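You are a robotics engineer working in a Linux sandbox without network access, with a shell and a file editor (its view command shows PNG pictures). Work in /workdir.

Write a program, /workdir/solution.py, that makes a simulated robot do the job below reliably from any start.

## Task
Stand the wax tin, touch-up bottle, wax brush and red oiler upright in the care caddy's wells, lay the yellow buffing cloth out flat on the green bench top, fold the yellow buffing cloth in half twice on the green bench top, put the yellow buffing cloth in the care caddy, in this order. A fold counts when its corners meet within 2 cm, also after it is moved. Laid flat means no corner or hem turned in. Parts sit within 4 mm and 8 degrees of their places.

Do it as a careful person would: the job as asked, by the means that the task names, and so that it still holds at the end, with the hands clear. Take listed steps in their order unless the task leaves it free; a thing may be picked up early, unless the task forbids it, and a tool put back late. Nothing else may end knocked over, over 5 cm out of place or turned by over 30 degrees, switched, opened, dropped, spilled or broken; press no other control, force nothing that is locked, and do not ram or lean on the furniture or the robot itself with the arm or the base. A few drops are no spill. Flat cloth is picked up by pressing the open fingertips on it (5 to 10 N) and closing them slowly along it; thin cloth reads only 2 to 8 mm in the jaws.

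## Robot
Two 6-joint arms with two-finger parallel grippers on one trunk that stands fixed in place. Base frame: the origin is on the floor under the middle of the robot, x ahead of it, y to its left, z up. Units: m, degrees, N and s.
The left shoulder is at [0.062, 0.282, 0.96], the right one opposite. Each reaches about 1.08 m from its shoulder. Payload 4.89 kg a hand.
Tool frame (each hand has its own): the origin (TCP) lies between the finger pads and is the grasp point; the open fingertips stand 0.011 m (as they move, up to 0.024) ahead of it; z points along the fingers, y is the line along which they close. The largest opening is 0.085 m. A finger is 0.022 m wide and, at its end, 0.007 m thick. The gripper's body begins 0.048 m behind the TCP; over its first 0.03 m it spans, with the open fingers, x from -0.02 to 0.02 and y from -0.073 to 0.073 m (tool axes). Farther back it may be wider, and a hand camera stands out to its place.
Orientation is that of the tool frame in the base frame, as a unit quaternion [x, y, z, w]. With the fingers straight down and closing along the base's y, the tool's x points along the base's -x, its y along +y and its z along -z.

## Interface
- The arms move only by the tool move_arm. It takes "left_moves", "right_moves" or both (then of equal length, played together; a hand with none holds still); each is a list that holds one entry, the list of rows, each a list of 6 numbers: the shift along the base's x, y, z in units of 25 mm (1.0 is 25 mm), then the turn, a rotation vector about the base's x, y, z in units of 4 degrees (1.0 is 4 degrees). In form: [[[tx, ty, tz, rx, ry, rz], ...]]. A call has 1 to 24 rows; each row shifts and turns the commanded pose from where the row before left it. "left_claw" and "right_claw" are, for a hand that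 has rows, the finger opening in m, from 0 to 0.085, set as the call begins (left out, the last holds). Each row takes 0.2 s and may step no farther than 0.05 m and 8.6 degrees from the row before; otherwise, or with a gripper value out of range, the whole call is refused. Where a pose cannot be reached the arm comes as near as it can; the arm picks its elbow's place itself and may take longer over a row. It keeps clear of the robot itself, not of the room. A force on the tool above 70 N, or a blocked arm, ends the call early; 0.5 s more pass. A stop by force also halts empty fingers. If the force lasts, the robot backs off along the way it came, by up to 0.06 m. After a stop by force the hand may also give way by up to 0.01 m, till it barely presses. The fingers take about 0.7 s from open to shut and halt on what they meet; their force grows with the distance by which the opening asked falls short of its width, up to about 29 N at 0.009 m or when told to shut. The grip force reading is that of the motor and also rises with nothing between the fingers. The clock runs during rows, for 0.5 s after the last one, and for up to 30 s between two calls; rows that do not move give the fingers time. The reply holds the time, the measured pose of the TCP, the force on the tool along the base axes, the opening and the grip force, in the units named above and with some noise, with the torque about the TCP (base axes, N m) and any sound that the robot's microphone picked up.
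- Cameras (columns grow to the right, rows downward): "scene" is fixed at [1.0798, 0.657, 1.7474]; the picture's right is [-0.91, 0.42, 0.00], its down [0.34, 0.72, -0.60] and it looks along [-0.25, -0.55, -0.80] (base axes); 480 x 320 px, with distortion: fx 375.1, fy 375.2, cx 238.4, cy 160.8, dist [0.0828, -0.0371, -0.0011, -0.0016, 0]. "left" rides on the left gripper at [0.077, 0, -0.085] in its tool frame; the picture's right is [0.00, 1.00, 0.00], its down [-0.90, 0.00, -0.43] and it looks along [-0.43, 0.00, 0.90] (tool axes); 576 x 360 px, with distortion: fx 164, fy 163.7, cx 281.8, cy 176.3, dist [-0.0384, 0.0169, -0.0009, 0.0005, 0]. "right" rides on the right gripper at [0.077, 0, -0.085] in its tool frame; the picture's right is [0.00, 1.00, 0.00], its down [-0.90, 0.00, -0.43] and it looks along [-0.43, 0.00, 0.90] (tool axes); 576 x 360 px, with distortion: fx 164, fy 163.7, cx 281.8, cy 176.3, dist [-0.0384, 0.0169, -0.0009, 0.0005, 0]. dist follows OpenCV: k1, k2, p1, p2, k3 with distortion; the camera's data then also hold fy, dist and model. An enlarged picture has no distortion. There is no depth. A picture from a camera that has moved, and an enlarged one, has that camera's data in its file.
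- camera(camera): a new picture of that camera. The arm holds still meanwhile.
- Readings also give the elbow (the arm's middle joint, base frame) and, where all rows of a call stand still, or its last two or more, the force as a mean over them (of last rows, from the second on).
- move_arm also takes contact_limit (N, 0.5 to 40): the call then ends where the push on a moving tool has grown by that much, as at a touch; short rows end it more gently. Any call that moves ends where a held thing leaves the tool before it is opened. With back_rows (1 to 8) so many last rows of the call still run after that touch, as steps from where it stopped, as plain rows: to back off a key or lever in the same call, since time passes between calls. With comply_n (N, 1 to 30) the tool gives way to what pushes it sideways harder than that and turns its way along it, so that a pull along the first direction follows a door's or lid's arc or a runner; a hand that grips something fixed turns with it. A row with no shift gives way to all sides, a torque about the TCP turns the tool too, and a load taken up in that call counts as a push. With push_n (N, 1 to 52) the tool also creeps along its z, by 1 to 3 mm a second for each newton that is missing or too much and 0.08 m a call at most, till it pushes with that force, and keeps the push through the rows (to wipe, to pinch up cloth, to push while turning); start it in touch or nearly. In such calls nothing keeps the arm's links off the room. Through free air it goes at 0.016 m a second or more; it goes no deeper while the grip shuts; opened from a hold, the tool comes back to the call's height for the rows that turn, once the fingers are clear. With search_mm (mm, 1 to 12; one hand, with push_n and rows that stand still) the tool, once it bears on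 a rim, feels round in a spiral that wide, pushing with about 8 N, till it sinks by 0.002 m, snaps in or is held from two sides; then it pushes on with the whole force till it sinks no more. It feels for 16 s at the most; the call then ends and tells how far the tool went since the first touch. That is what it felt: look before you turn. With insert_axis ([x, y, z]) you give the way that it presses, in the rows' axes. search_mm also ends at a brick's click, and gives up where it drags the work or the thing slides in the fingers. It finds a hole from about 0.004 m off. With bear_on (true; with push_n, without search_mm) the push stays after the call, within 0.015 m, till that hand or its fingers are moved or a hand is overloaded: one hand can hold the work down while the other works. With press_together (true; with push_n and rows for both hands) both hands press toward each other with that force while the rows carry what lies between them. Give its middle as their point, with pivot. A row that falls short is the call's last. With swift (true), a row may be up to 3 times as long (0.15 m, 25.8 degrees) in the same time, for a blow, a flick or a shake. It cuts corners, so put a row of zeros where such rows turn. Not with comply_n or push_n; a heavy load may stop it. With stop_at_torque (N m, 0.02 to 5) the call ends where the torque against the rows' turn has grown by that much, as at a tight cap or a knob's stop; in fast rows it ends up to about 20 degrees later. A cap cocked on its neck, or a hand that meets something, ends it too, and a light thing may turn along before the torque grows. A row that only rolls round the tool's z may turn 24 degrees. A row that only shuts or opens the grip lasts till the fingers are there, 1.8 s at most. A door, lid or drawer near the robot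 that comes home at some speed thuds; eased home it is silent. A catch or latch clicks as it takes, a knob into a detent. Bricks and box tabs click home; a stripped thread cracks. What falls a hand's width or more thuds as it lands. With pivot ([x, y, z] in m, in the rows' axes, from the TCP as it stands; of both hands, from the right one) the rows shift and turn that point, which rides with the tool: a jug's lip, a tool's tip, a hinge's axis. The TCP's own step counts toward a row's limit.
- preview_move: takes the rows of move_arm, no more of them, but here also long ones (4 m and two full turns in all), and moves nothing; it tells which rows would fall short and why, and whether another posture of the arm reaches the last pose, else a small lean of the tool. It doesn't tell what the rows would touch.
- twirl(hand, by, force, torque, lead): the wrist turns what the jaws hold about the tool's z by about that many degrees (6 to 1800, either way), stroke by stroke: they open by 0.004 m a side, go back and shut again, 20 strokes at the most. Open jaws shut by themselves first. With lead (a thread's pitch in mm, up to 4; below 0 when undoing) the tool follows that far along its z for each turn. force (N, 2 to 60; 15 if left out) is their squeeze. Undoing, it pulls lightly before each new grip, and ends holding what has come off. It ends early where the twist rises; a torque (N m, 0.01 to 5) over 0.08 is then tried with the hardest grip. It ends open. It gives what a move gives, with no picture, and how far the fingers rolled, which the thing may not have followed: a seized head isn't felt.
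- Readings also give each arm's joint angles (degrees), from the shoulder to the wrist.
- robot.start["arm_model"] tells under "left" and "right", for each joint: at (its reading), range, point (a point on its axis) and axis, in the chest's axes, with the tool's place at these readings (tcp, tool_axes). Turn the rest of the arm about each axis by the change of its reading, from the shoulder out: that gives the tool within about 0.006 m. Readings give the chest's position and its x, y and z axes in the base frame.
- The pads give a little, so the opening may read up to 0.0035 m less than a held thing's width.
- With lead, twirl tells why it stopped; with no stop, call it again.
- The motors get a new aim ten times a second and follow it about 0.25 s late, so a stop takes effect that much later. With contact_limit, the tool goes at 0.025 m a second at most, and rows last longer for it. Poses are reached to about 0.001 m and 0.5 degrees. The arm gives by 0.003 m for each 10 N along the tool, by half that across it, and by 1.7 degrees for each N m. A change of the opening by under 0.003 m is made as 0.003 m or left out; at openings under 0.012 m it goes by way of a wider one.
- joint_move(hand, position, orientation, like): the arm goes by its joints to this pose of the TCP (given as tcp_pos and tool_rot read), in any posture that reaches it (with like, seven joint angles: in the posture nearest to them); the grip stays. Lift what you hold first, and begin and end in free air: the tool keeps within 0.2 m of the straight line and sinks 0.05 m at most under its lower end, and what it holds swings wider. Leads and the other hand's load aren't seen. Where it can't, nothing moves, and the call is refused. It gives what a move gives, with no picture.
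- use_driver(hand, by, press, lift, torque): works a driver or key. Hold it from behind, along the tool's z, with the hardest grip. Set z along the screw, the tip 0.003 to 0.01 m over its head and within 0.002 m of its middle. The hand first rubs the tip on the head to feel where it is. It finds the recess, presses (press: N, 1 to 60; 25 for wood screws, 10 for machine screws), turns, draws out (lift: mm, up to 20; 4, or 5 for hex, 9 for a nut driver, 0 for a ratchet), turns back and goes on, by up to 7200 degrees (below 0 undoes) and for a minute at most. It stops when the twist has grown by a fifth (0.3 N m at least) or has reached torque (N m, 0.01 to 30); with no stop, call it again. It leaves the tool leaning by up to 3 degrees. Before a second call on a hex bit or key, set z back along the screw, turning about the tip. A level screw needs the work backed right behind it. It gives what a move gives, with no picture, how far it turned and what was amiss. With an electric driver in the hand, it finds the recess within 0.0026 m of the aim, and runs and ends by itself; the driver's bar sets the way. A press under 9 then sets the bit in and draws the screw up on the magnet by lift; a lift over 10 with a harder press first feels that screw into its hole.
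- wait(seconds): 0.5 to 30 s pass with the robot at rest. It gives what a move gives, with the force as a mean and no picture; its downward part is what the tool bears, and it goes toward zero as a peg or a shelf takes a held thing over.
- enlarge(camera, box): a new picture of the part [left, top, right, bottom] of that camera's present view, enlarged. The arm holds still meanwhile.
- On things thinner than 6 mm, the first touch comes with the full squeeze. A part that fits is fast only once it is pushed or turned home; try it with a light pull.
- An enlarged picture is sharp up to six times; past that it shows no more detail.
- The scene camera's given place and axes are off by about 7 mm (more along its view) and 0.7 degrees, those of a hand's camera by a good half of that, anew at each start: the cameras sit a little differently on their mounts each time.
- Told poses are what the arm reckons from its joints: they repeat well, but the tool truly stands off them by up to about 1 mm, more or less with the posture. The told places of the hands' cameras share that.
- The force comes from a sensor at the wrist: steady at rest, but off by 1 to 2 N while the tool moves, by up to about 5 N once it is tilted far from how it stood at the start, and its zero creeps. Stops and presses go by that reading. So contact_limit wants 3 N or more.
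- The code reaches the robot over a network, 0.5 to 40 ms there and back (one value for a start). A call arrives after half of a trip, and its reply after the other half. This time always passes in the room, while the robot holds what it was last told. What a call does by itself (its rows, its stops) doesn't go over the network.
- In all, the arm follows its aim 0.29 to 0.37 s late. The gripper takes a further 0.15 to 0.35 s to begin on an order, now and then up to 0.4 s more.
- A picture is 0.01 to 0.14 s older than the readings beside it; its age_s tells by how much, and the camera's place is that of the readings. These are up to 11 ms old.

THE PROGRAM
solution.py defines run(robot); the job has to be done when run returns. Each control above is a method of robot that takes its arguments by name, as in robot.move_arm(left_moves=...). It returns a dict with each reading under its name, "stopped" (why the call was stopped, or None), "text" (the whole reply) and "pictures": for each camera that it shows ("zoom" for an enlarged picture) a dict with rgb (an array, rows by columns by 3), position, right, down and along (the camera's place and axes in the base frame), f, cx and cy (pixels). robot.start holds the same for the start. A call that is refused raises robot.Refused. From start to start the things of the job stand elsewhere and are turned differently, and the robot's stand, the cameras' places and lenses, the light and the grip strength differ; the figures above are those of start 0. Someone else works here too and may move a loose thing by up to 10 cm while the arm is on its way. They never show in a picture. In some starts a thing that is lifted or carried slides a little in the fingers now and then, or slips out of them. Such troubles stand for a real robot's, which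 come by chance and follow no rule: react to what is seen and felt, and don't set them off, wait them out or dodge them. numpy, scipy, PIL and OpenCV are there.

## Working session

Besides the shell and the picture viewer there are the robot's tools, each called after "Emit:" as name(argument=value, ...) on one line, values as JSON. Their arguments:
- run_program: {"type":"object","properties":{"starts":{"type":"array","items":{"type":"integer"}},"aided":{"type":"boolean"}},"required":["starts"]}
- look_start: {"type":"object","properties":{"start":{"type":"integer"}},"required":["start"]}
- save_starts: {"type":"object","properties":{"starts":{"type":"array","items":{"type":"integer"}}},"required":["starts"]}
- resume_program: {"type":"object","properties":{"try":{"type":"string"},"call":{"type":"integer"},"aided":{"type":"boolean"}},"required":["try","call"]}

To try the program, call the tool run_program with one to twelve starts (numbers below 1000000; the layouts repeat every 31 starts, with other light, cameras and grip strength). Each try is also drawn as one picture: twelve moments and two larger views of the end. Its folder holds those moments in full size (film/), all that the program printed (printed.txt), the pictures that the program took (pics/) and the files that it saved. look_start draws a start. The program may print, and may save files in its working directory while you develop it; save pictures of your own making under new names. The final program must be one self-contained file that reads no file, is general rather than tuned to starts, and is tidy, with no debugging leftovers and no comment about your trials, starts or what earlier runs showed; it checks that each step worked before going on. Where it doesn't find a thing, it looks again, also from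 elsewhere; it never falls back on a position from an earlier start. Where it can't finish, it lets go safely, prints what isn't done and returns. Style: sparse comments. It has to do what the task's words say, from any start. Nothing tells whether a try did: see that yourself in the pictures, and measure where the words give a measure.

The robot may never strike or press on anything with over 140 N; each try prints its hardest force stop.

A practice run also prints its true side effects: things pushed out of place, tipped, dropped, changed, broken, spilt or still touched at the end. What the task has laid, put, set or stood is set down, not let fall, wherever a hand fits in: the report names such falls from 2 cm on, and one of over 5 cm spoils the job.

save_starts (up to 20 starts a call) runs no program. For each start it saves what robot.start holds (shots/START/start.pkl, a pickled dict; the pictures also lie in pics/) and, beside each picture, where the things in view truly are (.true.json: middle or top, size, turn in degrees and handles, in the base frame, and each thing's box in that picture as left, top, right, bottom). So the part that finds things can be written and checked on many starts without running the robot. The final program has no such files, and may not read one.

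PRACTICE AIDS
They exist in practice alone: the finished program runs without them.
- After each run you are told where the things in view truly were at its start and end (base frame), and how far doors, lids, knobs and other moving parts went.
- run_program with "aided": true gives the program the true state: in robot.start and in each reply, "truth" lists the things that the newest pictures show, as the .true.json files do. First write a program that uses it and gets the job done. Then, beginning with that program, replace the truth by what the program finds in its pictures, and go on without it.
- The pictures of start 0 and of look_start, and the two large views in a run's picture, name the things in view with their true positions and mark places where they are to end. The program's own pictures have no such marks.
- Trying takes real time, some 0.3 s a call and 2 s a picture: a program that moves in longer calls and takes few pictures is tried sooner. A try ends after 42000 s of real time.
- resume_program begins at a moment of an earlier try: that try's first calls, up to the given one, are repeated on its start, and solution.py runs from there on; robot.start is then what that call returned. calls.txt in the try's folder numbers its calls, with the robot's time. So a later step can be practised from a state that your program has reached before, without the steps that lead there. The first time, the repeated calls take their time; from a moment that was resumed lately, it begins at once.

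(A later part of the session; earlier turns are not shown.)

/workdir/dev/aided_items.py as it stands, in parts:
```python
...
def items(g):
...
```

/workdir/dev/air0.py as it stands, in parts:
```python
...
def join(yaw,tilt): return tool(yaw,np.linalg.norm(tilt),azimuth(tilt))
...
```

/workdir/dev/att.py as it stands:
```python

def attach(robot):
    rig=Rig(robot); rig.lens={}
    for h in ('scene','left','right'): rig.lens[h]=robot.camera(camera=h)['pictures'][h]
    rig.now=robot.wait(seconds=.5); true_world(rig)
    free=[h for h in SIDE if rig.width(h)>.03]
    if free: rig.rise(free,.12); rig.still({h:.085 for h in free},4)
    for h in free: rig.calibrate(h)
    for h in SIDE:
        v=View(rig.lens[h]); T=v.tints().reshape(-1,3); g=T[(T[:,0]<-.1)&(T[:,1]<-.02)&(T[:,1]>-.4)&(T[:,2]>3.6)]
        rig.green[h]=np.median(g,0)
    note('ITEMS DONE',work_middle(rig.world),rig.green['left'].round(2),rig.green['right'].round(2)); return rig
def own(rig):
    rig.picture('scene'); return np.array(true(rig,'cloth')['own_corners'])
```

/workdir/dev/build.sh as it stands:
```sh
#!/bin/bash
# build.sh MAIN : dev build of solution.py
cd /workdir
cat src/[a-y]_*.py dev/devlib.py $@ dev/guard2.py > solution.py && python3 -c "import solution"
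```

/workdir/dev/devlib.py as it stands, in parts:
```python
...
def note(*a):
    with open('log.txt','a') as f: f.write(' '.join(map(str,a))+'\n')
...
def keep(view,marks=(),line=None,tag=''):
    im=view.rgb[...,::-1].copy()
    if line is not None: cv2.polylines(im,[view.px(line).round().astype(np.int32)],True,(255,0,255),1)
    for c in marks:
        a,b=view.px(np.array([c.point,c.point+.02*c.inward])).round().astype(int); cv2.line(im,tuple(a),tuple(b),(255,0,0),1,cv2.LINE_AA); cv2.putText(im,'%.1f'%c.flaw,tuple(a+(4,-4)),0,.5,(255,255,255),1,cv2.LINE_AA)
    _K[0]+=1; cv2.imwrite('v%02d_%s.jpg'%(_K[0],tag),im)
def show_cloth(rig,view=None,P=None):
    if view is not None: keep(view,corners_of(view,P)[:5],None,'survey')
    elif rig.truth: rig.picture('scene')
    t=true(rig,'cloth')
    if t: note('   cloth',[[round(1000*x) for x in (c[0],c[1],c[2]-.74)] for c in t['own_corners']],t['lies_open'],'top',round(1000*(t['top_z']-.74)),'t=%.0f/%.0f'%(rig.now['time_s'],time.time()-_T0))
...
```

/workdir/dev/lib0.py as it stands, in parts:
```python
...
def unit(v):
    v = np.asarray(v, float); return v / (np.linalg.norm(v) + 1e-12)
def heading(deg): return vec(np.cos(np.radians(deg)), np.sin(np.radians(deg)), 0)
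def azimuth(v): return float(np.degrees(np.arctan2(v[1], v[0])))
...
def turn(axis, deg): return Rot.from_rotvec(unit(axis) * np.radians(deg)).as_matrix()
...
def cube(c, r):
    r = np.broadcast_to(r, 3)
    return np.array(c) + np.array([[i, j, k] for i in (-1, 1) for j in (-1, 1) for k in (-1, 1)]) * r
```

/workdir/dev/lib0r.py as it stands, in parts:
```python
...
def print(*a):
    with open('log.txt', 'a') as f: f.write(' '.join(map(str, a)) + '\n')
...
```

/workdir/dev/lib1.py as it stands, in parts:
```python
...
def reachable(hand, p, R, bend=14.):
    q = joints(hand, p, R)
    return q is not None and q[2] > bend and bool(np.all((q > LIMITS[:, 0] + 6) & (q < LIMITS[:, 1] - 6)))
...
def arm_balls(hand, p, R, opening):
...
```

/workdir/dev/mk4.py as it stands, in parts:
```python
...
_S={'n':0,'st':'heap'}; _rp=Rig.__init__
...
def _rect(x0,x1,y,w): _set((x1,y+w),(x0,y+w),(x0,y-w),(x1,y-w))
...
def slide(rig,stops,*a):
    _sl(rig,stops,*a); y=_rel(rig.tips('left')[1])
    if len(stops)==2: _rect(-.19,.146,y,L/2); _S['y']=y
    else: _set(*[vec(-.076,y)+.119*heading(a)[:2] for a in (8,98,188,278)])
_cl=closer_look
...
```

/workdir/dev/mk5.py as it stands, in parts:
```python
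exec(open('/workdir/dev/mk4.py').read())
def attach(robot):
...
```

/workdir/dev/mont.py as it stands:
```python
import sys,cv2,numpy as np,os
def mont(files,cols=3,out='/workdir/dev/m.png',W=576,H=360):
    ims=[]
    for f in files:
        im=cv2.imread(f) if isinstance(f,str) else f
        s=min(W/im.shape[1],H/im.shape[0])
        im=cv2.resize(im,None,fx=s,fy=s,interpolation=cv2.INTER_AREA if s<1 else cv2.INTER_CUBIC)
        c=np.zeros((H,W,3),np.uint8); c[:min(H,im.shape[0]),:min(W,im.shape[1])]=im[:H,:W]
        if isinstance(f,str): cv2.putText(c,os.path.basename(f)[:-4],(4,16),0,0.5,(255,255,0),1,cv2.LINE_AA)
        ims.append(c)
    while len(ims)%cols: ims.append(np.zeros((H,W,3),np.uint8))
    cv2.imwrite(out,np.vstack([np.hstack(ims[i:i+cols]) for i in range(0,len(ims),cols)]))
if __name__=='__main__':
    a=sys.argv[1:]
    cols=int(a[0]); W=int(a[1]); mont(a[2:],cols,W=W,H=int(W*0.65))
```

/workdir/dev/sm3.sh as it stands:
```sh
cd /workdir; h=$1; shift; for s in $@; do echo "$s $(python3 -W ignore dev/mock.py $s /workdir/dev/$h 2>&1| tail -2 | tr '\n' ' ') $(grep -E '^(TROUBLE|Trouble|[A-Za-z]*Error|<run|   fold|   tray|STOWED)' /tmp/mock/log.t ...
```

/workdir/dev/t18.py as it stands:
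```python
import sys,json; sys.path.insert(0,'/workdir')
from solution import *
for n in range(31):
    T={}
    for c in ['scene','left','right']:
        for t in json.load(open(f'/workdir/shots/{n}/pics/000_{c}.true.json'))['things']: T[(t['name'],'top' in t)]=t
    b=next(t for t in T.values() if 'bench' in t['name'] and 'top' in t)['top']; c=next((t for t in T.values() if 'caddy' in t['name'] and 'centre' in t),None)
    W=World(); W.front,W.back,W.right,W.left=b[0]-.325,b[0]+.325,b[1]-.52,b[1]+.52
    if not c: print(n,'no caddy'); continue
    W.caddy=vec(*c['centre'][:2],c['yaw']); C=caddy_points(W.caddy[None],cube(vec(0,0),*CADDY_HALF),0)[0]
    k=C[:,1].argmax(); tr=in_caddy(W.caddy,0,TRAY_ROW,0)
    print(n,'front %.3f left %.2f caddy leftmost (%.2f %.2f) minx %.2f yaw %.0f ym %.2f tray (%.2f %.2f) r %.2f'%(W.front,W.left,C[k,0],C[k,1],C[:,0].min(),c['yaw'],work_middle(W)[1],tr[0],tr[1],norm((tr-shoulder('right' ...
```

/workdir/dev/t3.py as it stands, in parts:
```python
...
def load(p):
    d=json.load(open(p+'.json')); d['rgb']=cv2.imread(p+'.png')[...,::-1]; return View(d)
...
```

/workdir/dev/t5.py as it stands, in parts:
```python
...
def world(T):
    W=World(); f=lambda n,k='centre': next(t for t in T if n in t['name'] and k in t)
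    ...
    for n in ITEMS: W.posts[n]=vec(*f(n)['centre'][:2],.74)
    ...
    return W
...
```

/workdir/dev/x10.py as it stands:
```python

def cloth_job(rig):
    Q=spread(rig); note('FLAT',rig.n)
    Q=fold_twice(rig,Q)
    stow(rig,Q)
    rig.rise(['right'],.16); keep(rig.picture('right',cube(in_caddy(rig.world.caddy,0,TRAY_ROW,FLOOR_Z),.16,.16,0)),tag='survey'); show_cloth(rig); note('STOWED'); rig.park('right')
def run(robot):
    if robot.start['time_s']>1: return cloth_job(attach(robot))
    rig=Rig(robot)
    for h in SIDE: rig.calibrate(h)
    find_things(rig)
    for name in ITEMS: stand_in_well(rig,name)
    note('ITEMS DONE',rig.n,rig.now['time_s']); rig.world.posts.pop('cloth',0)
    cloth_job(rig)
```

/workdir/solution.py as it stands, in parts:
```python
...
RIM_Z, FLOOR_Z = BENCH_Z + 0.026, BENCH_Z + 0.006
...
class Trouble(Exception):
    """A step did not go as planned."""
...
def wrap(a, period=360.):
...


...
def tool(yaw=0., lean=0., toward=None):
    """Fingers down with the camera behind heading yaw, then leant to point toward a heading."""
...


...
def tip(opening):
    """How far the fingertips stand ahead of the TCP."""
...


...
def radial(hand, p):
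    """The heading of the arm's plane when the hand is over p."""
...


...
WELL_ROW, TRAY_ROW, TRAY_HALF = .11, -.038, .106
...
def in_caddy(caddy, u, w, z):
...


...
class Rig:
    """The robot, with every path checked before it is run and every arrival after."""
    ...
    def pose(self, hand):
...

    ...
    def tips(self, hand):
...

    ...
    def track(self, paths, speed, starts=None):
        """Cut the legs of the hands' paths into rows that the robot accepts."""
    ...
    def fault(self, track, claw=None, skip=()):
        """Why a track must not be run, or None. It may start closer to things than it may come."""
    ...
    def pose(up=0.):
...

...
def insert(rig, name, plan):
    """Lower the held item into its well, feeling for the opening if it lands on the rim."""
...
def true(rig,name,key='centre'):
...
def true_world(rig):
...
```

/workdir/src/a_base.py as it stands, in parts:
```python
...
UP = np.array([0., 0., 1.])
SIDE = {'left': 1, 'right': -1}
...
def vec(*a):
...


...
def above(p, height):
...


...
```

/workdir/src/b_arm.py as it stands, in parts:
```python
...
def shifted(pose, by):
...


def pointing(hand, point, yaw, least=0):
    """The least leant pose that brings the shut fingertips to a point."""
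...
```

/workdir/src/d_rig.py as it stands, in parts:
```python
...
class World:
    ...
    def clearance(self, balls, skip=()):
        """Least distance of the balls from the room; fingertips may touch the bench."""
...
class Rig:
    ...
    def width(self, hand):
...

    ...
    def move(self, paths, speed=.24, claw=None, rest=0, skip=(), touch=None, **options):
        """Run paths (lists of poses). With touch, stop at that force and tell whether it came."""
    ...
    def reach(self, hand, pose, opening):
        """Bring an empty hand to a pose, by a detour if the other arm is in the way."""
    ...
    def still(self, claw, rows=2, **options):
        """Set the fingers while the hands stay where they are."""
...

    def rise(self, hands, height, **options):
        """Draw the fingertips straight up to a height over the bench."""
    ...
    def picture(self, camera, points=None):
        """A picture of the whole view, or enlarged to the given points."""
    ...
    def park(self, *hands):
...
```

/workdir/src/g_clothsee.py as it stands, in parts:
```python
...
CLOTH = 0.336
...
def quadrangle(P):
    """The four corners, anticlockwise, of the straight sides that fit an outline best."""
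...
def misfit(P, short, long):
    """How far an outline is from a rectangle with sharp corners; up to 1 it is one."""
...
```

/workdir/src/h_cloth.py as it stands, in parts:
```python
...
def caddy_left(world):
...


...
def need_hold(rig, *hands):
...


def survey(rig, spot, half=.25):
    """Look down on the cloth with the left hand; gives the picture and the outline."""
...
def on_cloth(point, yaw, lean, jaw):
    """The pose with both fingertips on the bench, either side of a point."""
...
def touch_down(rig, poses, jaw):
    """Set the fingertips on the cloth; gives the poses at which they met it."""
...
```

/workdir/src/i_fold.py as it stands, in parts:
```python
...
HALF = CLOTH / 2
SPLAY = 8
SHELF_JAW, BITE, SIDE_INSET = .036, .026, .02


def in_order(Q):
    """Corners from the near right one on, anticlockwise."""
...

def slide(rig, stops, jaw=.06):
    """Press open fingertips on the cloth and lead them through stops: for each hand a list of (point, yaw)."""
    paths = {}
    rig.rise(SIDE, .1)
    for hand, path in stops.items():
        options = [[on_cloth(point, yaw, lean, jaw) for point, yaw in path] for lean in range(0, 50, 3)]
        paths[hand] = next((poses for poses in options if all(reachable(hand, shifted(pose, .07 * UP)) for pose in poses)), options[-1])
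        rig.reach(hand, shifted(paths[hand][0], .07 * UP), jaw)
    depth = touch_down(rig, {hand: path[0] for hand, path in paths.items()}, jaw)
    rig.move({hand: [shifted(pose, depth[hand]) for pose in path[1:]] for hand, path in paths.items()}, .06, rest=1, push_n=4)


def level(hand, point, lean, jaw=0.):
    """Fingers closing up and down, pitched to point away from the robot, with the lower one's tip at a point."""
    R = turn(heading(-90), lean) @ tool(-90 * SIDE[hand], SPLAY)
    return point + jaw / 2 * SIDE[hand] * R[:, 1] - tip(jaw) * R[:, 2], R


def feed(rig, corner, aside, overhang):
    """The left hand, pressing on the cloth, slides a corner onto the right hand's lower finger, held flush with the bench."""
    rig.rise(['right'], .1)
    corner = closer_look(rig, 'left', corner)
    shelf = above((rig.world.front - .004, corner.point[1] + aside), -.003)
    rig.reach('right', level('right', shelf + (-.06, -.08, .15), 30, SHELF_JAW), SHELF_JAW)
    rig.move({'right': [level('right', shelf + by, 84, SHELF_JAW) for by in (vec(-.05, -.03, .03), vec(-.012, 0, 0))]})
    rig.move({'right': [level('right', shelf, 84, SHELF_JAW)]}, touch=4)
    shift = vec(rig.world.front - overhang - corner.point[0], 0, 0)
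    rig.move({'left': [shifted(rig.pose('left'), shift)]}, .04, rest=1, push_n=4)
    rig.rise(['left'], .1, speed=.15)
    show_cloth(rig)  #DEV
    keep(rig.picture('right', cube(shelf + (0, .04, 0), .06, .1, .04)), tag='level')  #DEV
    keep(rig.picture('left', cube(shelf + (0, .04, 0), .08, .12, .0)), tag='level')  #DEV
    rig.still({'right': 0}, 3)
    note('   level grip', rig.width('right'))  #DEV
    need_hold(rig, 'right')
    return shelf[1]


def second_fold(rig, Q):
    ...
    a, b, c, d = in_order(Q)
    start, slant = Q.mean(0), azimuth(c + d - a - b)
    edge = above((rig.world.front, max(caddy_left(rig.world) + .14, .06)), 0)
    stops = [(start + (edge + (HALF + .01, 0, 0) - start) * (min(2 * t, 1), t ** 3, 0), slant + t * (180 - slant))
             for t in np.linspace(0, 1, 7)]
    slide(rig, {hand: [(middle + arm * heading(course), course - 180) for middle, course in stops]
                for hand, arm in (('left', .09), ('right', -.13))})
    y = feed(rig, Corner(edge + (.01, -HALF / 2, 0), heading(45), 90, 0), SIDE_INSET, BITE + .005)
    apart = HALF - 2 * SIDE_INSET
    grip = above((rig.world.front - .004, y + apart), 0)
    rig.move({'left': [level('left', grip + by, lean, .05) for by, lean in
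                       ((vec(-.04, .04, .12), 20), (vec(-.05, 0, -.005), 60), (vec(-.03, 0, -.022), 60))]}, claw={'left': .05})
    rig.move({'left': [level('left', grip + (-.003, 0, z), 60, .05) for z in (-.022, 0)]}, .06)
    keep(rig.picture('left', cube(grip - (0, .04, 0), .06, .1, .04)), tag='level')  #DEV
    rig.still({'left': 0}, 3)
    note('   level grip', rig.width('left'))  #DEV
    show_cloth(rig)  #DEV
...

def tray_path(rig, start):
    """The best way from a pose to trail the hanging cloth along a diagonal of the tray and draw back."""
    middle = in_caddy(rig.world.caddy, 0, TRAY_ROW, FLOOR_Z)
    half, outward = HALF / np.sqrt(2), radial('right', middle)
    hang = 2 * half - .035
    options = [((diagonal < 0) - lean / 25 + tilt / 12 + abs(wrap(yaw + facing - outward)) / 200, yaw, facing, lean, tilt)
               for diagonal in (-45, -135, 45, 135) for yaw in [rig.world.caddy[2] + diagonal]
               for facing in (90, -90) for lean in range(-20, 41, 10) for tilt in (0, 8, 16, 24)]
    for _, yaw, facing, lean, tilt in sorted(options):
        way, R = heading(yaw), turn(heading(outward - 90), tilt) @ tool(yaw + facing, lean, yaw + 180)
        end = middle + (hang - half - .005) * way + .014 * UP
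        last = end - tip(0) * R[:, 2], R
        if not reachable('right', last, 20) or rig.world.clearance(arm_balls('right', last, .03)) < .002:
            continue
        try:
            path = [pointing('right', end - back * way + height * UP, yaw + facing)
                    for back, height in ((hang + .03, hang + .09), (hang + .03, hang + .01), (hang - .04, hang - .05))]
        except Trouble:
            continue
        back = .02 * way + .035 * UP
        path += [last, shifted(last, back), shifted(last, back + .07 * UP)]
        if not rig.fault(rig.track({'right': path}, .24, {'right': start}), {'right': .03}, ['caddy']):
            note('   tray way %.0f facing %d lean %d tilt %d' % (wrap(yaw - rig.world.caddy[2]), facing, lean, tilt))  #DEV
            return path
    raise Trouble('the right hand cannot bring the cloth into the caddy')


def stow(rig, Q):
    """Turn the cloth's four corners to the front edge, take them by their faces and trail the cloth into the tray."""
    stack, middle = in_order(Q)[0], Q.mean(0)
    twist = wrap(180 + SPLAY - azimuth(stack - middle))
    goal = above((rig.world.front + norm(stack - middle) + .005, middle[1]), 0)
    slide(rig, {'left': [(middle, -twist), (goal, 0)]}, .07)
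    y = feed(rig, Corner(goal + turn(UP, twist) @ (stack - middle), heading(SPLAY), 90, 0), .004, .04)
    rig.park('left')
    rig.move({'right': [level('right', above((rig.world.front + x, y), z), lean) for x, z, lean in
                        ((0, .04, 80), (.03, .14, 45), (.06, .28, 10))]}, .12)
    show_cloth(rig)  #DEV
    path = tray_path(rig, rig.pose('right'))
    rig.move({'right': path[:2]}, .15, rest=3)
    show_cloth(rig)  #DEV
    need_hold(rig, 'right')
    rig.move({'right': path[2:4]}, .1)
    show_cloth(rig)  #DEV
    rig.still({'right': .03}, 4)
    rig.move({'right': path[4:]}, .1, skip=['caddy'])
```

```bash
cd /workdir && cp src/i_fold.py dev/i_fold_v5.py && python3 - <<'E'
s=open('src/i_fold.py').read()
a=s.index('def slide('); b=s.index('def level(')
s=s[:a]+'''def slide(rig, paths, jaw=.03):
    """Press fingertips on the cloth and lead them through poses."""
    rig.rise(SIDE if len(paths) > 1 else paths, .1)
    for hand, path in paths.items():
        rig.reach(hand, shifted(path[0], .07 * UP), jaw)
    depth = touch_down(rig, {hand: path[0] for hand, path in paths.items()}, jaw)
    rig.move({hand: [shifted(pose, depth[hand]) for pose in path[1:]] for hand, path in paths.items()}, .05, rest=1, push_n=4)
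    rig.rise(paths, .1, speed=.15)


'''+s[b:]
a=s.index('def feed('); b=s.index('    apart = HALF - 2')
s=s[:a]+'''def feed(rig, corner, aside, overhang, handle):
    """Hold the right hand's lower finger flush with the bench, slide a corner of the cloth onto it and grip."""
    shelf = above((rig.world.front - .004, corner[1] + aside), -.003)
    rig.reach('right', level('right', shelf + (-.06, -.08, .15), 30, SHELF_JAW), SHELF_JAW)
    rig.move({'right': [level('right', shelf + by, 84, SHELF_JAW) for by in (vec(-.05, -.03, .03), vec(-.012, 0, 0))]})
    rig.move({'right': [level('right', shelf, 84, SHELF_JAW)]}, touch=4)
    shift = vec(rig.world.front - overhang - corner[0], 0, 0)
    slide(rig, {'left': [on_cloth(point, 0, 0, .05) for point in (handle, handle + shift)]}, .05)
    show_cloth(rig)  #DEV
    keep(rig.picture('right', cube(shelf + (0, .04, 0), .06, .1, .04)), tag='level')  #DEV
    keep(rig.picture('left', cube(shelf + (0, .04, 0), .08, .12, .0)), tag='level')  #DEV
    rig.still({'right': 0}, 3)
    note('   level grip', rig.width('right'))  #DEV
    need_hold(rig, 'right')
    return shelf[1]


def second_fold(rig, Q):
    """Turn the folded strip end-on, take that end by its faces, lay the strip out and bring the end back over it."""
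    a, b, c, d = in_order(Q)
    start, slant = Q.mean(0), azimuth(c + d - a - b)
    goal = above((rig.world.front + HALF + .01, max(caddy_left(rig.world) + .14, .06)), 0)
    stops = [(start + (goal - start) * (min(2 * t, 1), t * t, 0), slant + t * (180 - slant)) for t in np.linspace(0, 1, 7)]
    slide(rig, {'left': [on_cloth(middle + .12 * heading(course), course - 180, 20, .03) for middle, course in stops],
                'right': [pointing('right', middle - .12 * heading(course), course - 180) for middle, course in stops]})
    P = survey(rig, goal, .22)[1]
    misfit(P, HALF, CLOTH)  #DEV
    a, b, c, d = in_order(quadrangle(P))
    y = feed(rig, a, SIDE_INSET, BITE + .005, (a + d) / 2 + .075 * unit(b - a))
'''+s[b:]
a=s.index("    slide(rig, {'left': [(middle, -twist)"); b=s.index("    rig.park('left')\n    rig.move({'right': [level('right', above((rig.world.front + x")
s=s[:a]+'''    slide(rig, {'left': [on_cloth(middle, -twist, 0, .07), on_cloth(goal, 0, 0, .07)]}, .07)
    Q = quadrangle(survey(rig, goal, .16)[1])
    stack = Q[np.argmin(Q[:, 0])]
    y = feed(rig, stack, .004, .04, (stack + 3 * Q.mean(0)) / 4)
'''+s[b:]
open('src/i_fold.py','w').write(s)
s=open('dev/mk4.py').read()
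s=s.replace("if len(stops)==2: _rect(-.19,.146,y,L/2); _S['y']=y\n    else: _set","if len(stops)==2: _rect(-.19,.146,y,L/2); _S['y']=y\n    elif a==(.07,): _set")
open('dev/mk4.py','w').write(s)
E
bash dev/build.sh dev/att.py dev/x10.py; bash dev/sm3.sh mk4.py 21 20 2 29 13 16 9 19 22
```

```text
21 sim 359.7999999999913     fold {'left': ([0.8, 0.26], -90, 0), 'right': ([0.79, -0.04], 90, 0)}    tray way 135 facing 90 lean 30 tilt 0 STOWED 
20 sim 625.9000000000041     fold {'left': ([0.8, 0.39], 90, 0), 'right': ([0.8, 0.08], 90, 2)}    tray way 135 facing 90 lean 20 tilt 0 STOWED 
2 sim 335.9999999999921     fold {'left': ([0.85, 0.28], 90, 0), 'right': ([0.85, -0.02], 90, 0)}    tray way 45 facing 90 lean 30 tilt 0 STOWED 
29 sim 367.69999999999095     fold {'left': ([0.84, 0.3], 90, 0), 'right': ([0.84, -0.0], 90, 2)}    tray way 45 facing 90 lean 10 tilt 0 STOWED 
13 sim 362.39999999999117     fold {'left': ([0.8, 0.35], 90, 0), 'right': ([0.8, 0.05], 90, 0)}    tray way 135 facing 90 lean 30 tilt 0 STOWED 
16 sim 338.399999999992     fold {'left': ([0.79, 0.26], -90, 0), 'right': ([0.79, -0.04], 90, 0)}    tray way 45 facing -90 lean 30 tilt 0 STOWED 
9 sim 364.0999999999911     fold {'left': ([0.79, 0.34], 90, 0), 'right': ([0.79, 0.04], 90, 0)}    tray way 135 facing -90 lean 30 tilt 0 STOWED 
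19 sim 362.6999999999912     fold {'left': ([0.8, 0.26], -90, 0), 'right': ([0.8, -0.05], 90, 0)}    tray way 45 facing 90 lean 30 tilt 0 STOWED 
22 sim 340.3999999999919     fold {'left': ([0.8, 0.26], -90, 0), 'right': ([0.8, -0.04], 90, 0)}    tray way 135 facing -90 lean 30 tilt 0 STOWED 
```

Emit:
resume_program(try="023_start83", call=253, aided=true)

```text
start 83: the program ran to its end; ended at 558 s after 106 calls; force stops 0; side effects: none; picture: runs/027_start83/film.png
truly, at the start (base frame, m): care caddy middle [0.866, -0.306, 0.753], turned 89.0 degrees; small wax tin middle [0.613, 0.134, 0.76], turned 114.0 degrees; touch-up bottle middle [0.707, -0.128, 0.783], turned 67.0 degrees; wax brush middle [0.638, 0.309, 0.782], turned -77.0 degrees; red oiler middle [0.739, 0.296, 0.782], turned -102.0 degrees; yellow buffing cloth middle [0.89, 0.15, 0.763], its own corners [[0.846, 0.152, 0.741], [0.903, 0.053, 0.743], [0.853, 0.161, 0.768], [0.926, 0.287, 0.741]], 18% lying open; green bench top top [0.92, -0.125, 0.74], turned -90.0 degrees; care caddy top [0.904, -0.306, 0.746], turned 89.0 degrees
truly, at the end (base frame, m): care caddy middle [0.865, -0.305, 0.753], turned 90.0 degrees; small wax tin middle [0.754, -0.379, 0.766], turned 103.0 degrees; touch-up bottle middle [0.754, -0.313, 0.789], turned 122.0 degrees; wax brush middle [0.755, -0.26, 0.788], turned -37.0 degrees; red oiler middle [0.756, -0.213, 0.788], turned 146.0 degrees; yellow buffing cloth middle [0.903, -0.315, 0.751], its own corners [[0.814, -0.382, 0.747], [0.826, -0.377, 0.766], [0.818, -0.388, 0.752], [0.82, -0.387, 0.75]], 26% lying open; green bench top top [0.92, -0.125, 0.74], turned -90.0 degrees; care caddy top [0.903, -0.306, 0.746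], turned 90.0 degrees; model drawer middle [0.704, 0.545, 0.765], turned -93.0 degrees; model drawer middle [0.704, 0.675, 0.765], turned -88.0 degrees
```

```bash
cd /workdir && cat runs/027_start83/log.txt | cut -c1-170; ls runs/027_start83 runs/027_start83/pics | tr '\n' ' ' | cut -c1-1500
```

```text
mount left [ 1.5  1.4 -4.2  0.   0.   9. ] 0.16
mount right [ 0.6 -2.9 -1.9  0.   0.  -1.4] 0.2
ITEMS DONE [0.795 0.11  0.74 ] [-0.2  -0.18  4.46] [-0.26 -0.14  4.56]
   cloth [[622, 291, 6], [600, -41, 8], [936, -67, 2], [951, 265, 10]] 1.0 top 10 t=394/5
ROUND 0 call 6
   shape [334. 337. 335. 337.] blunt 2 skew 2 area 0.999
FLAT 6
   fold {'left': ([0.78, 0.26], 86, 0), 'right': ([0.76, -0.04], 86, 0)}
   pinch left 0.0048 lean 0 right 0.0027 lean 0
   cloth [[519, 249, 34], [521, -83, 37], [540, -90, 35], [540, 242, 39]] 0.09 top 202 t=416/78
   cloth [[642, 249, 7], [640, -83, 9], [641, -90, 1], [644, 247, 1]] 0.5 top 9 t=432/119
   shape [167. 335. 169. 341.] blunt 4 skew 1 area 0.502
FOLD1 23 0.6
   cloth [[603, -17, 7], [933, -21, 9], [939, -22, 1], [606, -14, 1]] 0.52 top 9 t=458/171
   shape [169. 336. 170. 337.] blunt 4 skew 1 area 0.504
   cloth [[569, -17, 5], [902, -20, 9], [908, -20, 1], [572, -14, 0]] 0.51 top 9 t=472/191
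   level grip 0.0027
   level grip 0.0027
   cloth [[572, -16, 17], [902, -20, 9], [908, -20, 1], [574, -13, 16]] 0.49 top 31 t=482/242
   cloth [[546, -16, 359], [564, -14, 28], [542, -10, 24], [546, -13, 358]] 0.05 top 361 t=487/275
   cloth [[774, -15, 143], [623, -21, 1], [621, -23, 4], [773, -12, 142]] 0.29 top 146 t=492/308
   corner left [0.62  0.147] az -46 angle 92 flaw 0.2 true 1 off [   3. -168.   -1.]
   corner right [ 0.621 -0.023] az 44 angle 90 flaw 0.2 true 2 off [0. 0. 2.]
   cloth [[628, -17, 30], [623, -21, 1], [621, -23, 4], [629, -15, 29]] 0.26 top 33 t=496/333
   cloth [[625, -21, 9], [623, -21, 1], [621, -23, 3], [623, -17, 4]] 0.26 top 14 t=508/359
   shape [171. 169. 170. 171.] blunt 2 skew 2 area 0.256
FOLD2 68 0.4
   cloth [[609, 40, 9], [607, 42, 1], [605, 41, 3], [609, 45, 4]] 0.27 top 14 t=518/385
   cloth [[563, 38, 8], [562, 40, 1], [559, 40, 3], [564, 43, 5]] 0.27 top 14 t=532/414
   level grip 0.0045
   cloth [[652, 38, 305], [648, 40, 310], [649, 40, 312], [651, 43, 307]] 0.08 top 312 t=542/472
   tray way 135 facing 90 lean 30 tilt 0
   cloth [[995, -194, 255], [1000, -197, 261], [999, -197, 263], [1002, -200, 258]] 0.08 top 263 t=547/502
   cloth [[833, -367, 43], [839, -371, 48], [837, -373, 49], [840, -373, 44]] 0.25 top 49 t=551/530
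   cloth [[814, -382, 7], [826, -377, 26], [818, -388, 12], [820, -387, 10]] 0.26 top 42 t=556/548
STOWED
real 549
runs/027_start83: calls.txt film film.png log.txt pics printed.txt solution.py v01_survey.jpg v02_survey.jpg v03_survey.jpg v04_level.jpg v05_level.jpg v06_level.jpg v07_left.jpg v08_right.jpg v09_survey.jpg v10_survey.jpg v11_level.jpg v12_level.jpg v13_survey.jpg  runs/027_start83/pics: 295_zoom.json 295_zoom.png 296_scene.json 296_scene.png 297_left.json 297_left.png 298_right.json 298_right.png 300_scene.json 300_scene.png 302_zoom.json 302_zoom.png 303_zoom.json 303_zoom.png 305_zoom.json 305_zoom.png 315_scene.json 315_scene.png 323_zoom.json 323_zoom.png 337_zoom.json 337_zoom.png 347_scene.json 347_scene.png 348_zoom.json 348_zoom.png 349_zoom.json 349_zoom.png 353_zoom.json 353_zoom.png 355_scene.json 355_scene.png 357_scene.json 357_scene.png 359_scene.json 359_scene.png 360_zoom.json 360_zoom.png 361_zoom.json 361_zoom.png 363_scene.json 363_scene.png 370_zoom.json 370_zoom.png 378_zoom.json 378_zoom.png 388_scene.json 388_scene.png 389_zoom.json 389_zoom.png 390_zoom.json 390_zoom.png 395_scene.json 395_scene.png 397_scene.json 397_scene.png 399_scene.json 399_scene.png 403_zoom.json 403_zoom.png 404_scene.json 404_scene.png 
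```

View /workdir/runs/027_start83/film.png

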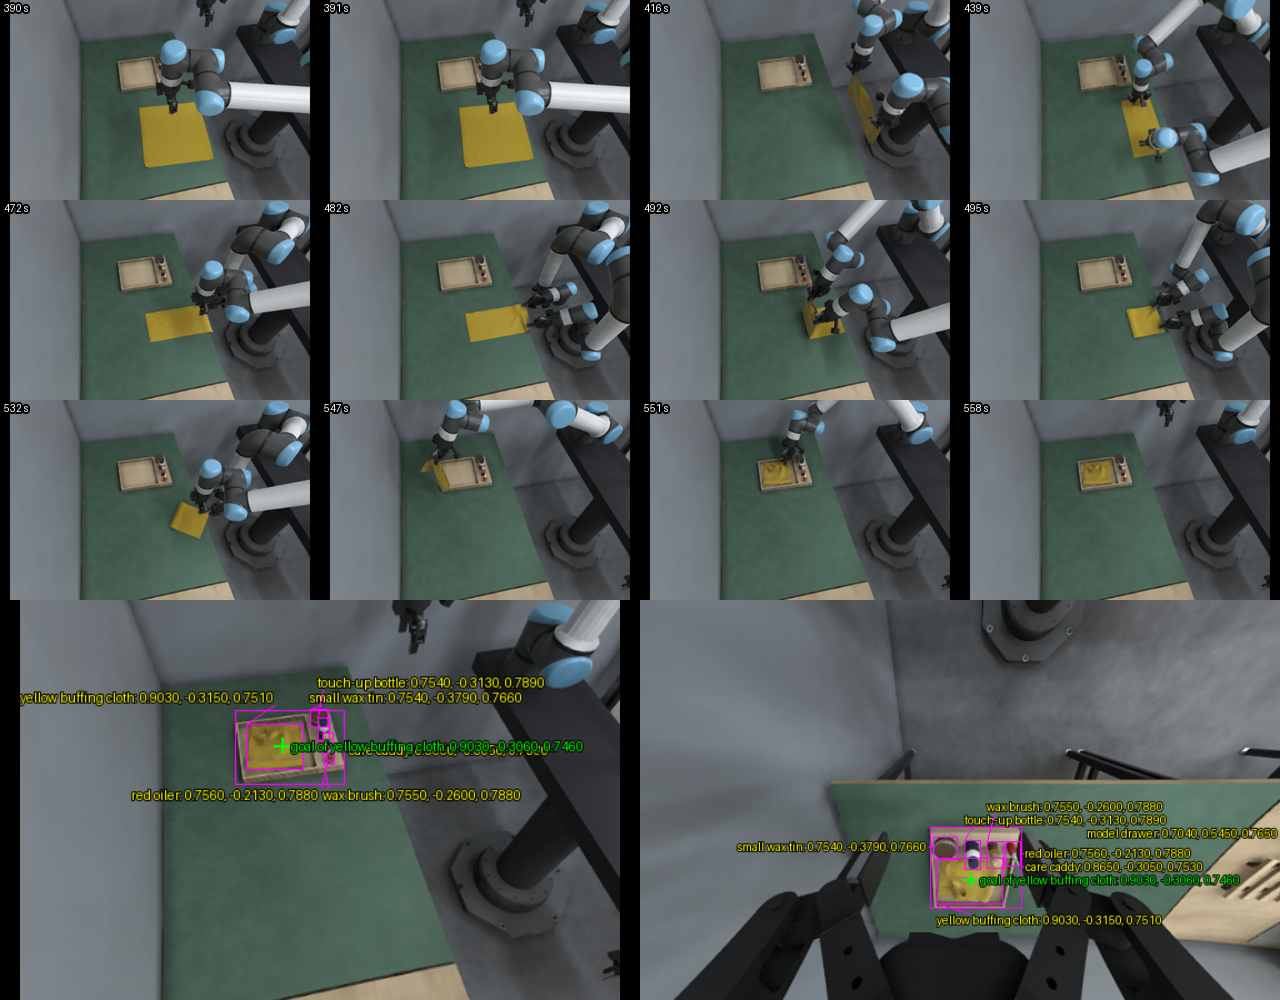

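```bash
cd /workdir/runs/027_start83 && python3 ../../dev/mont.py 3 430 v04_level.jpg v06_level.jpg v09_survey.jpg v11_level.jpg v12_level.jpg v13_survey.jpg pics/395_scene.png pics/397_scene.png pics/399_scene.png; ls ../../dev/m.png
```

```text
../../dev/m.png
```

View /workdir/dev/m.png

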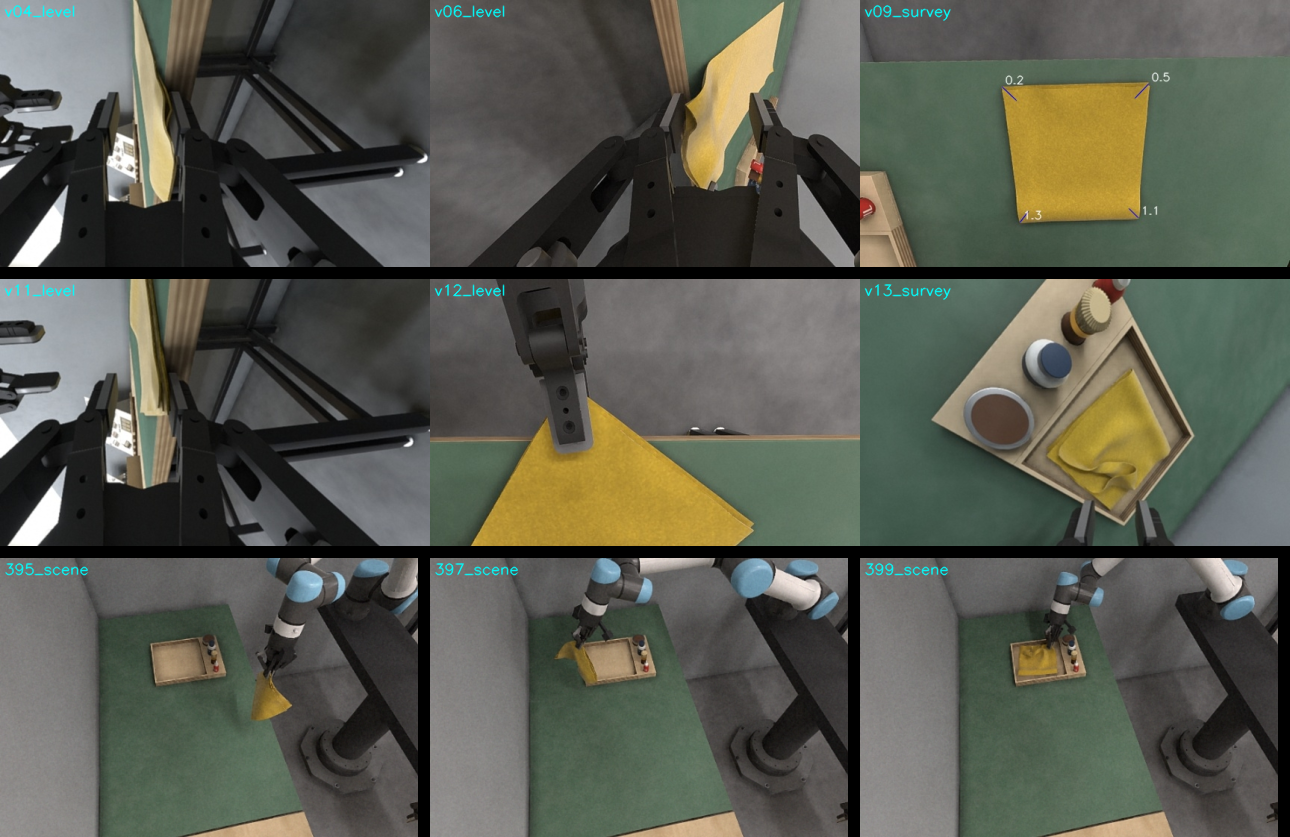

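```bash
cd /workdir/runs/027_start83 && python3 - <<'E'
import cv2,numpy as np,glob
ims=[]
for f,(x,y) in (('pics/395_scene.png',(310,150)),('pics/397_scene.png',(180,115)),('pics/399_scene.png',(200,110))):
    im=cv2.imread(f)[y-50:y+50,x-50:x+50]; ims.append(cv2.resize(im,(400,400),interpolation=cv2.INTER_CUBIC))
im=cv2.imread('v13_survey.jpg'); h,w=im.shape[:2]; ims.append(cv2.resize(im[int(h*.25):int(h*.95),int(w*.38):int(w*.38)+int(h*.7)],(400,400)))
cv2.imwrite('../../dev/m.png',np.hstack(ims))
E
cd /workdir; python3 dev/t18.py 2>&1 | head -40
```

```text
0 front 0.595 left 0.49 caddy leftmost (0.76 -0.08) minx 0.72 yaw 78 ym 0.18 tray (0.92 -0.23) r 0.88
1 front 0.595 left 0.49 caddy leftmost (0.91 -0.06) minx 0.72 yaw -41 ym 0.20 tray (0.87 -0.27) r 0.83
2 front 0.645 left 0.45 caddy leftmost (1.00 -0.13) minx 0.78 yaw -176 ym 0.13 tray (0.90 -0.25) r 0.85
3 front 0.595 left 0.40 caddy leftmost (0.82 -0.06) minx 0.64 yaw -145 ym 0.20 tray (0.79 -0.22) r 0.76
4 front 0.595 left 0.40 caddy leftmost (0.77 -0.11) minx 0.75 yaw 84 ym 0.15 tray (0.94 -0.24) r 0.90
5 front 0.595 left 0.40 caddy leftmost (0.81 -0.07) minx 0.67 yaw 152 ym 0.19 tray (0.85 -0.22) r 0.82
6 front 0.595 left 0.40 caddy leftmost (0.83 -0.05) minx 0.69 yaw 152 ym 0.20 tray (0.87 -0.21) r 0.84
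7 front 0.595 left 0.40 caddy leftmost (0.89 -0.18) minx 0.72 yaw -139 ym 0.11 tray (0.88 -0.34) r 0.82
8 front 0.595 left 0.40 caddy leftmost (0.88 -0.20) minx 0.73 yaw -30 ym 0.11 tray (0.89 -0.41) r 0.83
9 front 0.595 left 0.40 caddy leftmost (0.93 -0.03) minx 0.75 yaw 37 ym 0.20 tray (0.96 -0.24) r 0.91
10 front 0.595 left 0.40 caddy leftmost (0.83 -0.18) minx 0.65 yaw -36 ym 0.11 tray (0.81 -0.40) r 0.75
11 front 0.595 left 0.45 caddy leftmost (0.72 -0.13) minx 0.72 yaw 89 ym 0.13 tray (0.91 -0.24) r 0.86
12 front 0.595 left 0.40 caddy leftmost (0.68 -0.16) minx 0.68 yaw 90 ym 0.11 tray (0.87 -0.28) r 0.82
13 front 0.595 left 0.40 caddy leftmost (0.86 -0.01) minx 0.63 yaw 131 ym 0.20 tray (0.85 -0.17) r 0.82
14 front 0.595 left 0.40 caddy leftmost (0.76 -0.18) minx 0.65 yaw -119 ym 0.11 tray (0.80 -0.34) r 0.74
15 front 0.595 left 0.40 caddy leftmost (0.86 -0.24) minx 0.68 yaw -37 ym 0.11 tray (0.84 -0.46) r 0.78
16 front 0.595 left 0.40 caddy leftmost (1.03 -0.26) minx 0.75 yaw 113 ym 0.11 tray (0.97 -0.40) r 0.91
17 front 0.595 left 0.40 caddy leftmost (1.04 -0.14) minx 0.74 yaw -89 ym 0.12 tray (0.85 -0.25) r 0.81
18 front 0.595 left 0.40 caddy leftmost (0.88 -0.21) minx 0.66 yaw 133 ym 0.11 tray (0.87 -0.37) r 0.82
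19 front 0.595 left 0.40 caddy leftmost (0.88 -0.18) minx 0.80 yaw 164 ym 0.11 tray (0.96 -0.32) r 0.90
20 front 0.595 left 0.45 caddy leftmost (0.92 -0.03) minx 0.74 yaw 143 ym 0.23 tray (0.94 -0.19) r 0.91
21 front 0.595 left 0.40 caddy leftmost (0.72 -0.19) minx 0.71 yaw 89 ym 0.11 tray (0.90 -0.31) r 0.85
22 front 0.595 left 0.40 caddy leftmost (1.02 -0.21) minx 0.80 yaw 9 ym 0.11 tray (0.94 -0.41) r 0.88
23 front 0.595 left 0.40 caddy leftmost (0.82 -0.23) minx 0.67 yaw 48 ym 0.11 tray (0.89 -0.43) r 0.83
24 front 0.595 left 0.40 caddy leftmost (0.98 -0.03) minx 0.77 yaw -165 ym 0.20 tray (0.90 -0.16) r 0.88
25 front 0.595 left 0.45 caddy leftmost (0.77 -0.04) minx 0.65 yaw 157 ym 0.22 tray (0.83 -0.19) r 0.80
26 front 0.595 left 0.40 caddy leftmost (0.93 -0.05) minx 0.75 yaw -145 ym 0.20 tray (0.91 -0.21) r 0.87
27 front 0.595 left 0.40 caddy leftmost (0.69 -0.21) minx 0.63 yaw -104 ym 0.11 tray (0.77 -0.35) r 0.71
28 front 0.595 left 0.40 caddy leftmost (0.90 -0.05) minx 0.71 yaw -41 ym 0.20 tray (0.86 -0.27) r 0.82
29 front 0.645 left 0.40 caddy leftmost (0.77 -0.11) minx 0.74 yaw -97 ym 0.15 tray (0.87 -0.24) r 0.83
30 front 0.595 left 0.40 caddy leftmost (0.80 -0.15) minx 0.66 yaw -29 ym 0.11 tray (0.81 -0.37) r 0.75
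```

View /workdir/dev/m.png

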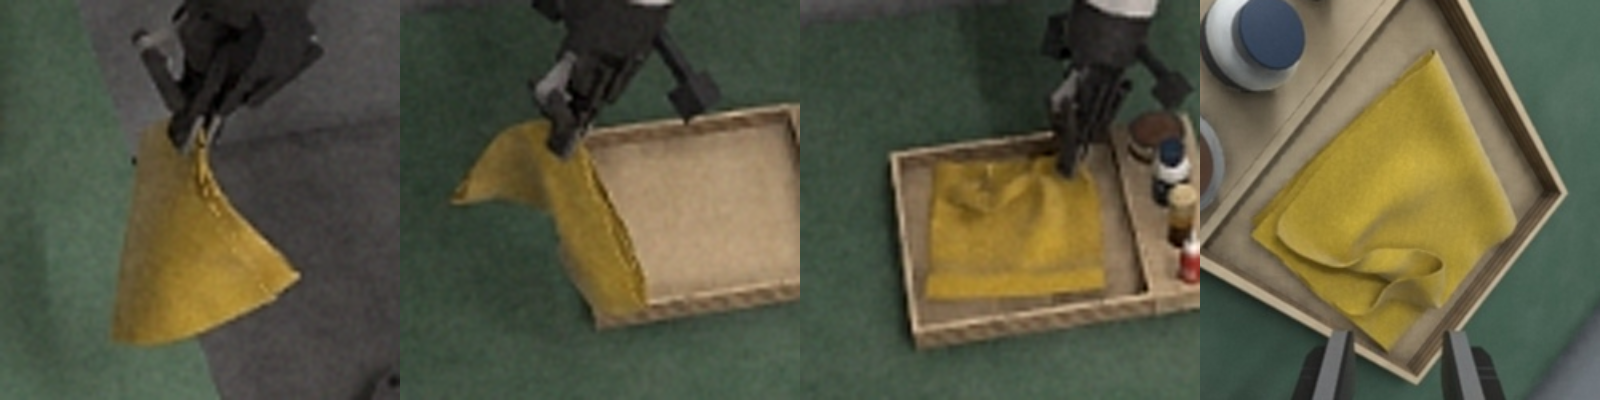

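```bash
cd /workdir && tail -28 runs/027_start83/calls.txt | cut -c1-140; cat dev/guard2.py
```

```text
332 518.3 s move_arm
333 518.3 s enlarge
334 521.4 s move_arm
335 523.9 s move_arm
336 525.0 s move_arm
337 526.5 s move_arm
338 527.8 s move_arm
339 529.1 s move_arm
340 531.0 s move_arm
341 532.5 s move_arm
342 532.5 s camera
343 532.5 s enlarge
344 532.5 s enlarge
345 534.4 s move_arm
346 535.2 s move_arm
347 538.5 s move_arm
348 542.0 s move_arm
349 542.0 s camera
350 547.2 s move_arm
351 547.2 s camera
352 551.3 s move_arm
353 551.4 s camera
354 553.4 s move_arm
355 555.5 s move_arm
356 556.4 s move_arm
357 556.4 s enlarge
358 556.4 s camera
359 558.5 s move_arm

_run=run
def run(robot):
    try: _run(robot)
    except Exception:
        import traceback; note('CRASH',traceback.format_exc())
    note('real %.0f'%(time.time()-_T0))
```

```bash
cd /workdir && python3 - <<'E'
s=open('src/i_fold.py').read()
a=s.index('def tray_path('); b=s.index('def stow(')
s=s[:a]+'''def tray_path(rig, start):
    """The best way from a pose to trail the hanging cloth along a diagonal of the tray and draw back.

    The fingers stay leant the same way throughout, so that the cloth's own weight keeps its layers together.
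    """
    middle = in_caddy(rig.world.caddy, 0, TRAY_ROW, FLOOR_Z)
    half, outward = HALF / np.sqrt(2), radial('right', middle)
    hang = 2 * half - .035
    options = [(abs(lean - 30) / 15 + abs(wrap(yaw - 180 - outward)) / 60, yaw, lean)
               for yaw in rig.world.caddy[2] + vec(45, 135, 225, 315) for lean in range(15, 46, 5)]
    for _, yaw, lean in sorted(options):
        way = heading(yaw)
        end = middle + (hang - half - .005) * way + .014 * UP
        stops = [(hang + .01, hang + .09, CARRY_LEAN), (hang + .01, hang + .02, CARRY_LEAN), (hang - .05, hang - .05, CARRY_LEAN),
                 (0, 0, lean), (-.02, .035, lean), (-.02, .1, lean)]
        path = [(end - back * way + height * UP - tip(0) * R[:, 2], R)
                for back, height, lean in stops for R in [tool(yaw - 90, lean, yaw + 180)]]
        if not rig.fault(rig.track({'right': path}, .24, {'right': start}), {'right': .03}):
            note('   tray way %.0f (%.0f) lean %d' % (wrap(yaw - rig.world.caddy[2]), yaw, lean))  #DEV
            return path
    raise Trouble('the right hand cannot bring the cloth into the caddy')


'''+s[b:]
s=s.replace("SPLAY = 8\n","SPLAY = 8\nCARRY_LEAN = 25\n").replace("(.06, .28, 10))]","(.06, .28, CARRY_LEAN))]")
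open('src/i_fold.py','w').write(s)
E
cat > dev/x11.py <<'E'

def snap(rig,h=.16):
    keep(rig.picture('scene',cube(rig.tips('right')-.1*UP,h,h,.1)),tag='snap'); show_cloth(rig)
def run(robot):
    rig=attach(robot); y=rig.tips('right')[1]
    rig.park('left')
    rig.move({'right': [level('right', above((rig.world.front + x, y), z), lean) for x, z, lean in ((0, .04, 80), (.03, .14, 45), (.06, .28, CARRY_LEAN))]}, .12)
    snap(rig)
    path = tray_path(rig, rig.pose('right'))
    rig.move({'right': path[:1]}, .15, rest=3); snap(rig)
    rig.move({'right': path[1:3]}, .1); snap(rig)
    rig.move({'right': path[3:4]}, .1); snap(rig)
    rig.still({'right': .03}, 4)
    rig.move({'right': path[4:]}, .1, skip=['caddy'])
    rig.rise(['right'],.16); keep(rig.picture('right',cube(in_caddy(rig.world.caddy,0,TRAY_ROW,FLOOR_Z),.13,.13,0)),tag='snap'); show_cloth(rig)
E
bash dev/build.sh dev/att.py dev/x11.py
cat > dev/t21.py <<'E'
import sys,json; sys.path.insert(0,'/workdir')
import solution as S
from solution import *
import pickle
out=[]
for n in range(31):
    T={}
    for c in ['scene','left','right']:
        for t in json.load(open(f'/workdir/shots/{n}/pics/000_{c}.true.json'))['things']: T[(t['name'],'top' in t)]=t
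    class R: start=pickle.load(open(f'/workdir/shots/{n}/start.pkl','rb'))
    rig=Rig(R); rig.truth=list(T.values()); rig.picture=lambda *a:0
    try: true_world(rig)
    except Exception as e: print(n,'no truth'); continue
    p,Rm=pointing('left',vec(.47,.56,1.02),0); rig.now=dict(rig.now,left_tcp_pos=p,left_tool_rot=Rotation.from_matrix(Rm).as_quat())
    S.note=lambda *a:out.append('%d:%s'%(n,a[0][11:]))
    try: tray_path(rig,level('right',above((rig.world.front+.06,.05),.28),25))
    except Trouble as e: out.append('%d: NONE'%n)
print(' |'.join(out))
E
cd /tmp/mock && python3 /workdir/dev/t21.py
```

```text
0: NONE |1: -135 (184) lean 25 |2: NONE |3: -45 (170) lean 25 |4: NONE |5: 45 (197) lean 25 |6: 45 (197) lean 25 |7: -45 (176) lean 25 |8: -135 (195) lean 25 |9: NONE |10: -135 (189) lean 25 |11: NONE |12: 135 (225) lean 25 |13: 45 (176) lean 25 |14: -45 (196) lean 25 |15: -135 (188) lean 25 |16: NONE |17: -45 (226) lean 25 |18: 45 (178) lean 25 |19: NONE |20: NONE |21: NONE |22: NONE |23: 135 (183) lean 25 |24: NONE |25: 45 (202) lean 25 |26: NONE |27: -45 (211) lean 25 |28: -135 (184) lean 25 |29: -45 (218) lean 25 |30: -135 (196) lean 25
```

```bash
cd /workdir && python3 - <<'E'
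s=open('src/i_fold.py').read()
a=s.index("    options = [(abs(lean - 30)"); b=s.index("        if not rig.fault(rig.track({'right': path}, .24, {'right': start})")
s=s[:a]+'''    options = [(abs(lean - 25) / 15 + tilt / 10 + abs(wrap(yaw - 180 - outward)) / 60, yaw, lean, tilt)
               for yaw in rig.world.caddy[2] + vec(45, 135, 225, 315) for lean in range(10, 41, 5) for tilt in range(0, 25, 4)]
    for _, yaw, lean, tilt in sorted(options):
        way = heading(yaw)
        end = middle + (hang - half - .005) * way + .014 * UP
        far, near = turn(heading(outward - 90), tilt) @ tool(yaw - 90, CARRY_LEAN, yaw + 180), tool(yaw - 90, lean, yaw + 180)
        stops = [(hang - .02, hang + .09, far), (hang - .02, hang + .02, far), (hang - .06, hang - .04, far),
                 (0, 0, near), (-.02, .035, near), (-.02, .1, near)]
        path = [(end - back * way + height * UP - tip(0) * R[:, 2], R) for back, height, R in stops]
        if not reachable('right', path[1], 12) or rig.world.clearance(arm_balls('right', path[3], .03)) < .002:
            continue
'''+s[b:]
s=s.replace("lean %d' % (wrap(yaw - rig.world.caddy[2]), yaw, lean))","lean %d tilt %d' % (wrap(yaw - rig.world.caddy[2]), yaw, lean, tilt))")
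open('src/i_fold.py','w').write(s)
E
bash dev/build.sh dev/att.py dev/x11.py; cd /tmp/mock && python3 /workdir/dev/t21.py | sed 's/lean /L/g; s/tilt /T/g'
```

```text
0: 135 (213) L25 T4 |1: -135 (184) L25 T0 |2: -45 (139) L25 T0 |3: -45 (170) L25 T0 |4: 135 (219) L25 T8 |5: 45 (197) L25 T0 |6: 45 (197) L25 T0 |7: -45 (176) L25 T0 |8: -135 (195) L25 T0 |9: 135 (172) L25 T12 |10: -135 (189) L25 T0 |11: 135 (224) L25 T0 |12: 135 (225) L25 T0 |13: 45 (176) L25 T0 |14: -45 (196) L25 T0 |15: -135 (188) L25 T0 |16: 45 (158) L25 T8 |17: -45 (226) L25 T0 |18: 45 (178) L25 T0 |19: 45 (209) L25 T8 |20: 45 (188) L25 T12 |21: 45 (134) L25 T0 |22: 135 (144) L25 T4 |23: 135 (183) L25 T0 |24: -45 (150) L25 T4 |25: 45 (202) L25 T0 |26: -45 (170) L25 T0 |27: -45 (211) L25 T0 |28: -135 (184) L25 T0 |29: -45 (218) L25 T0 |30: -135 (196) L25 T0
```

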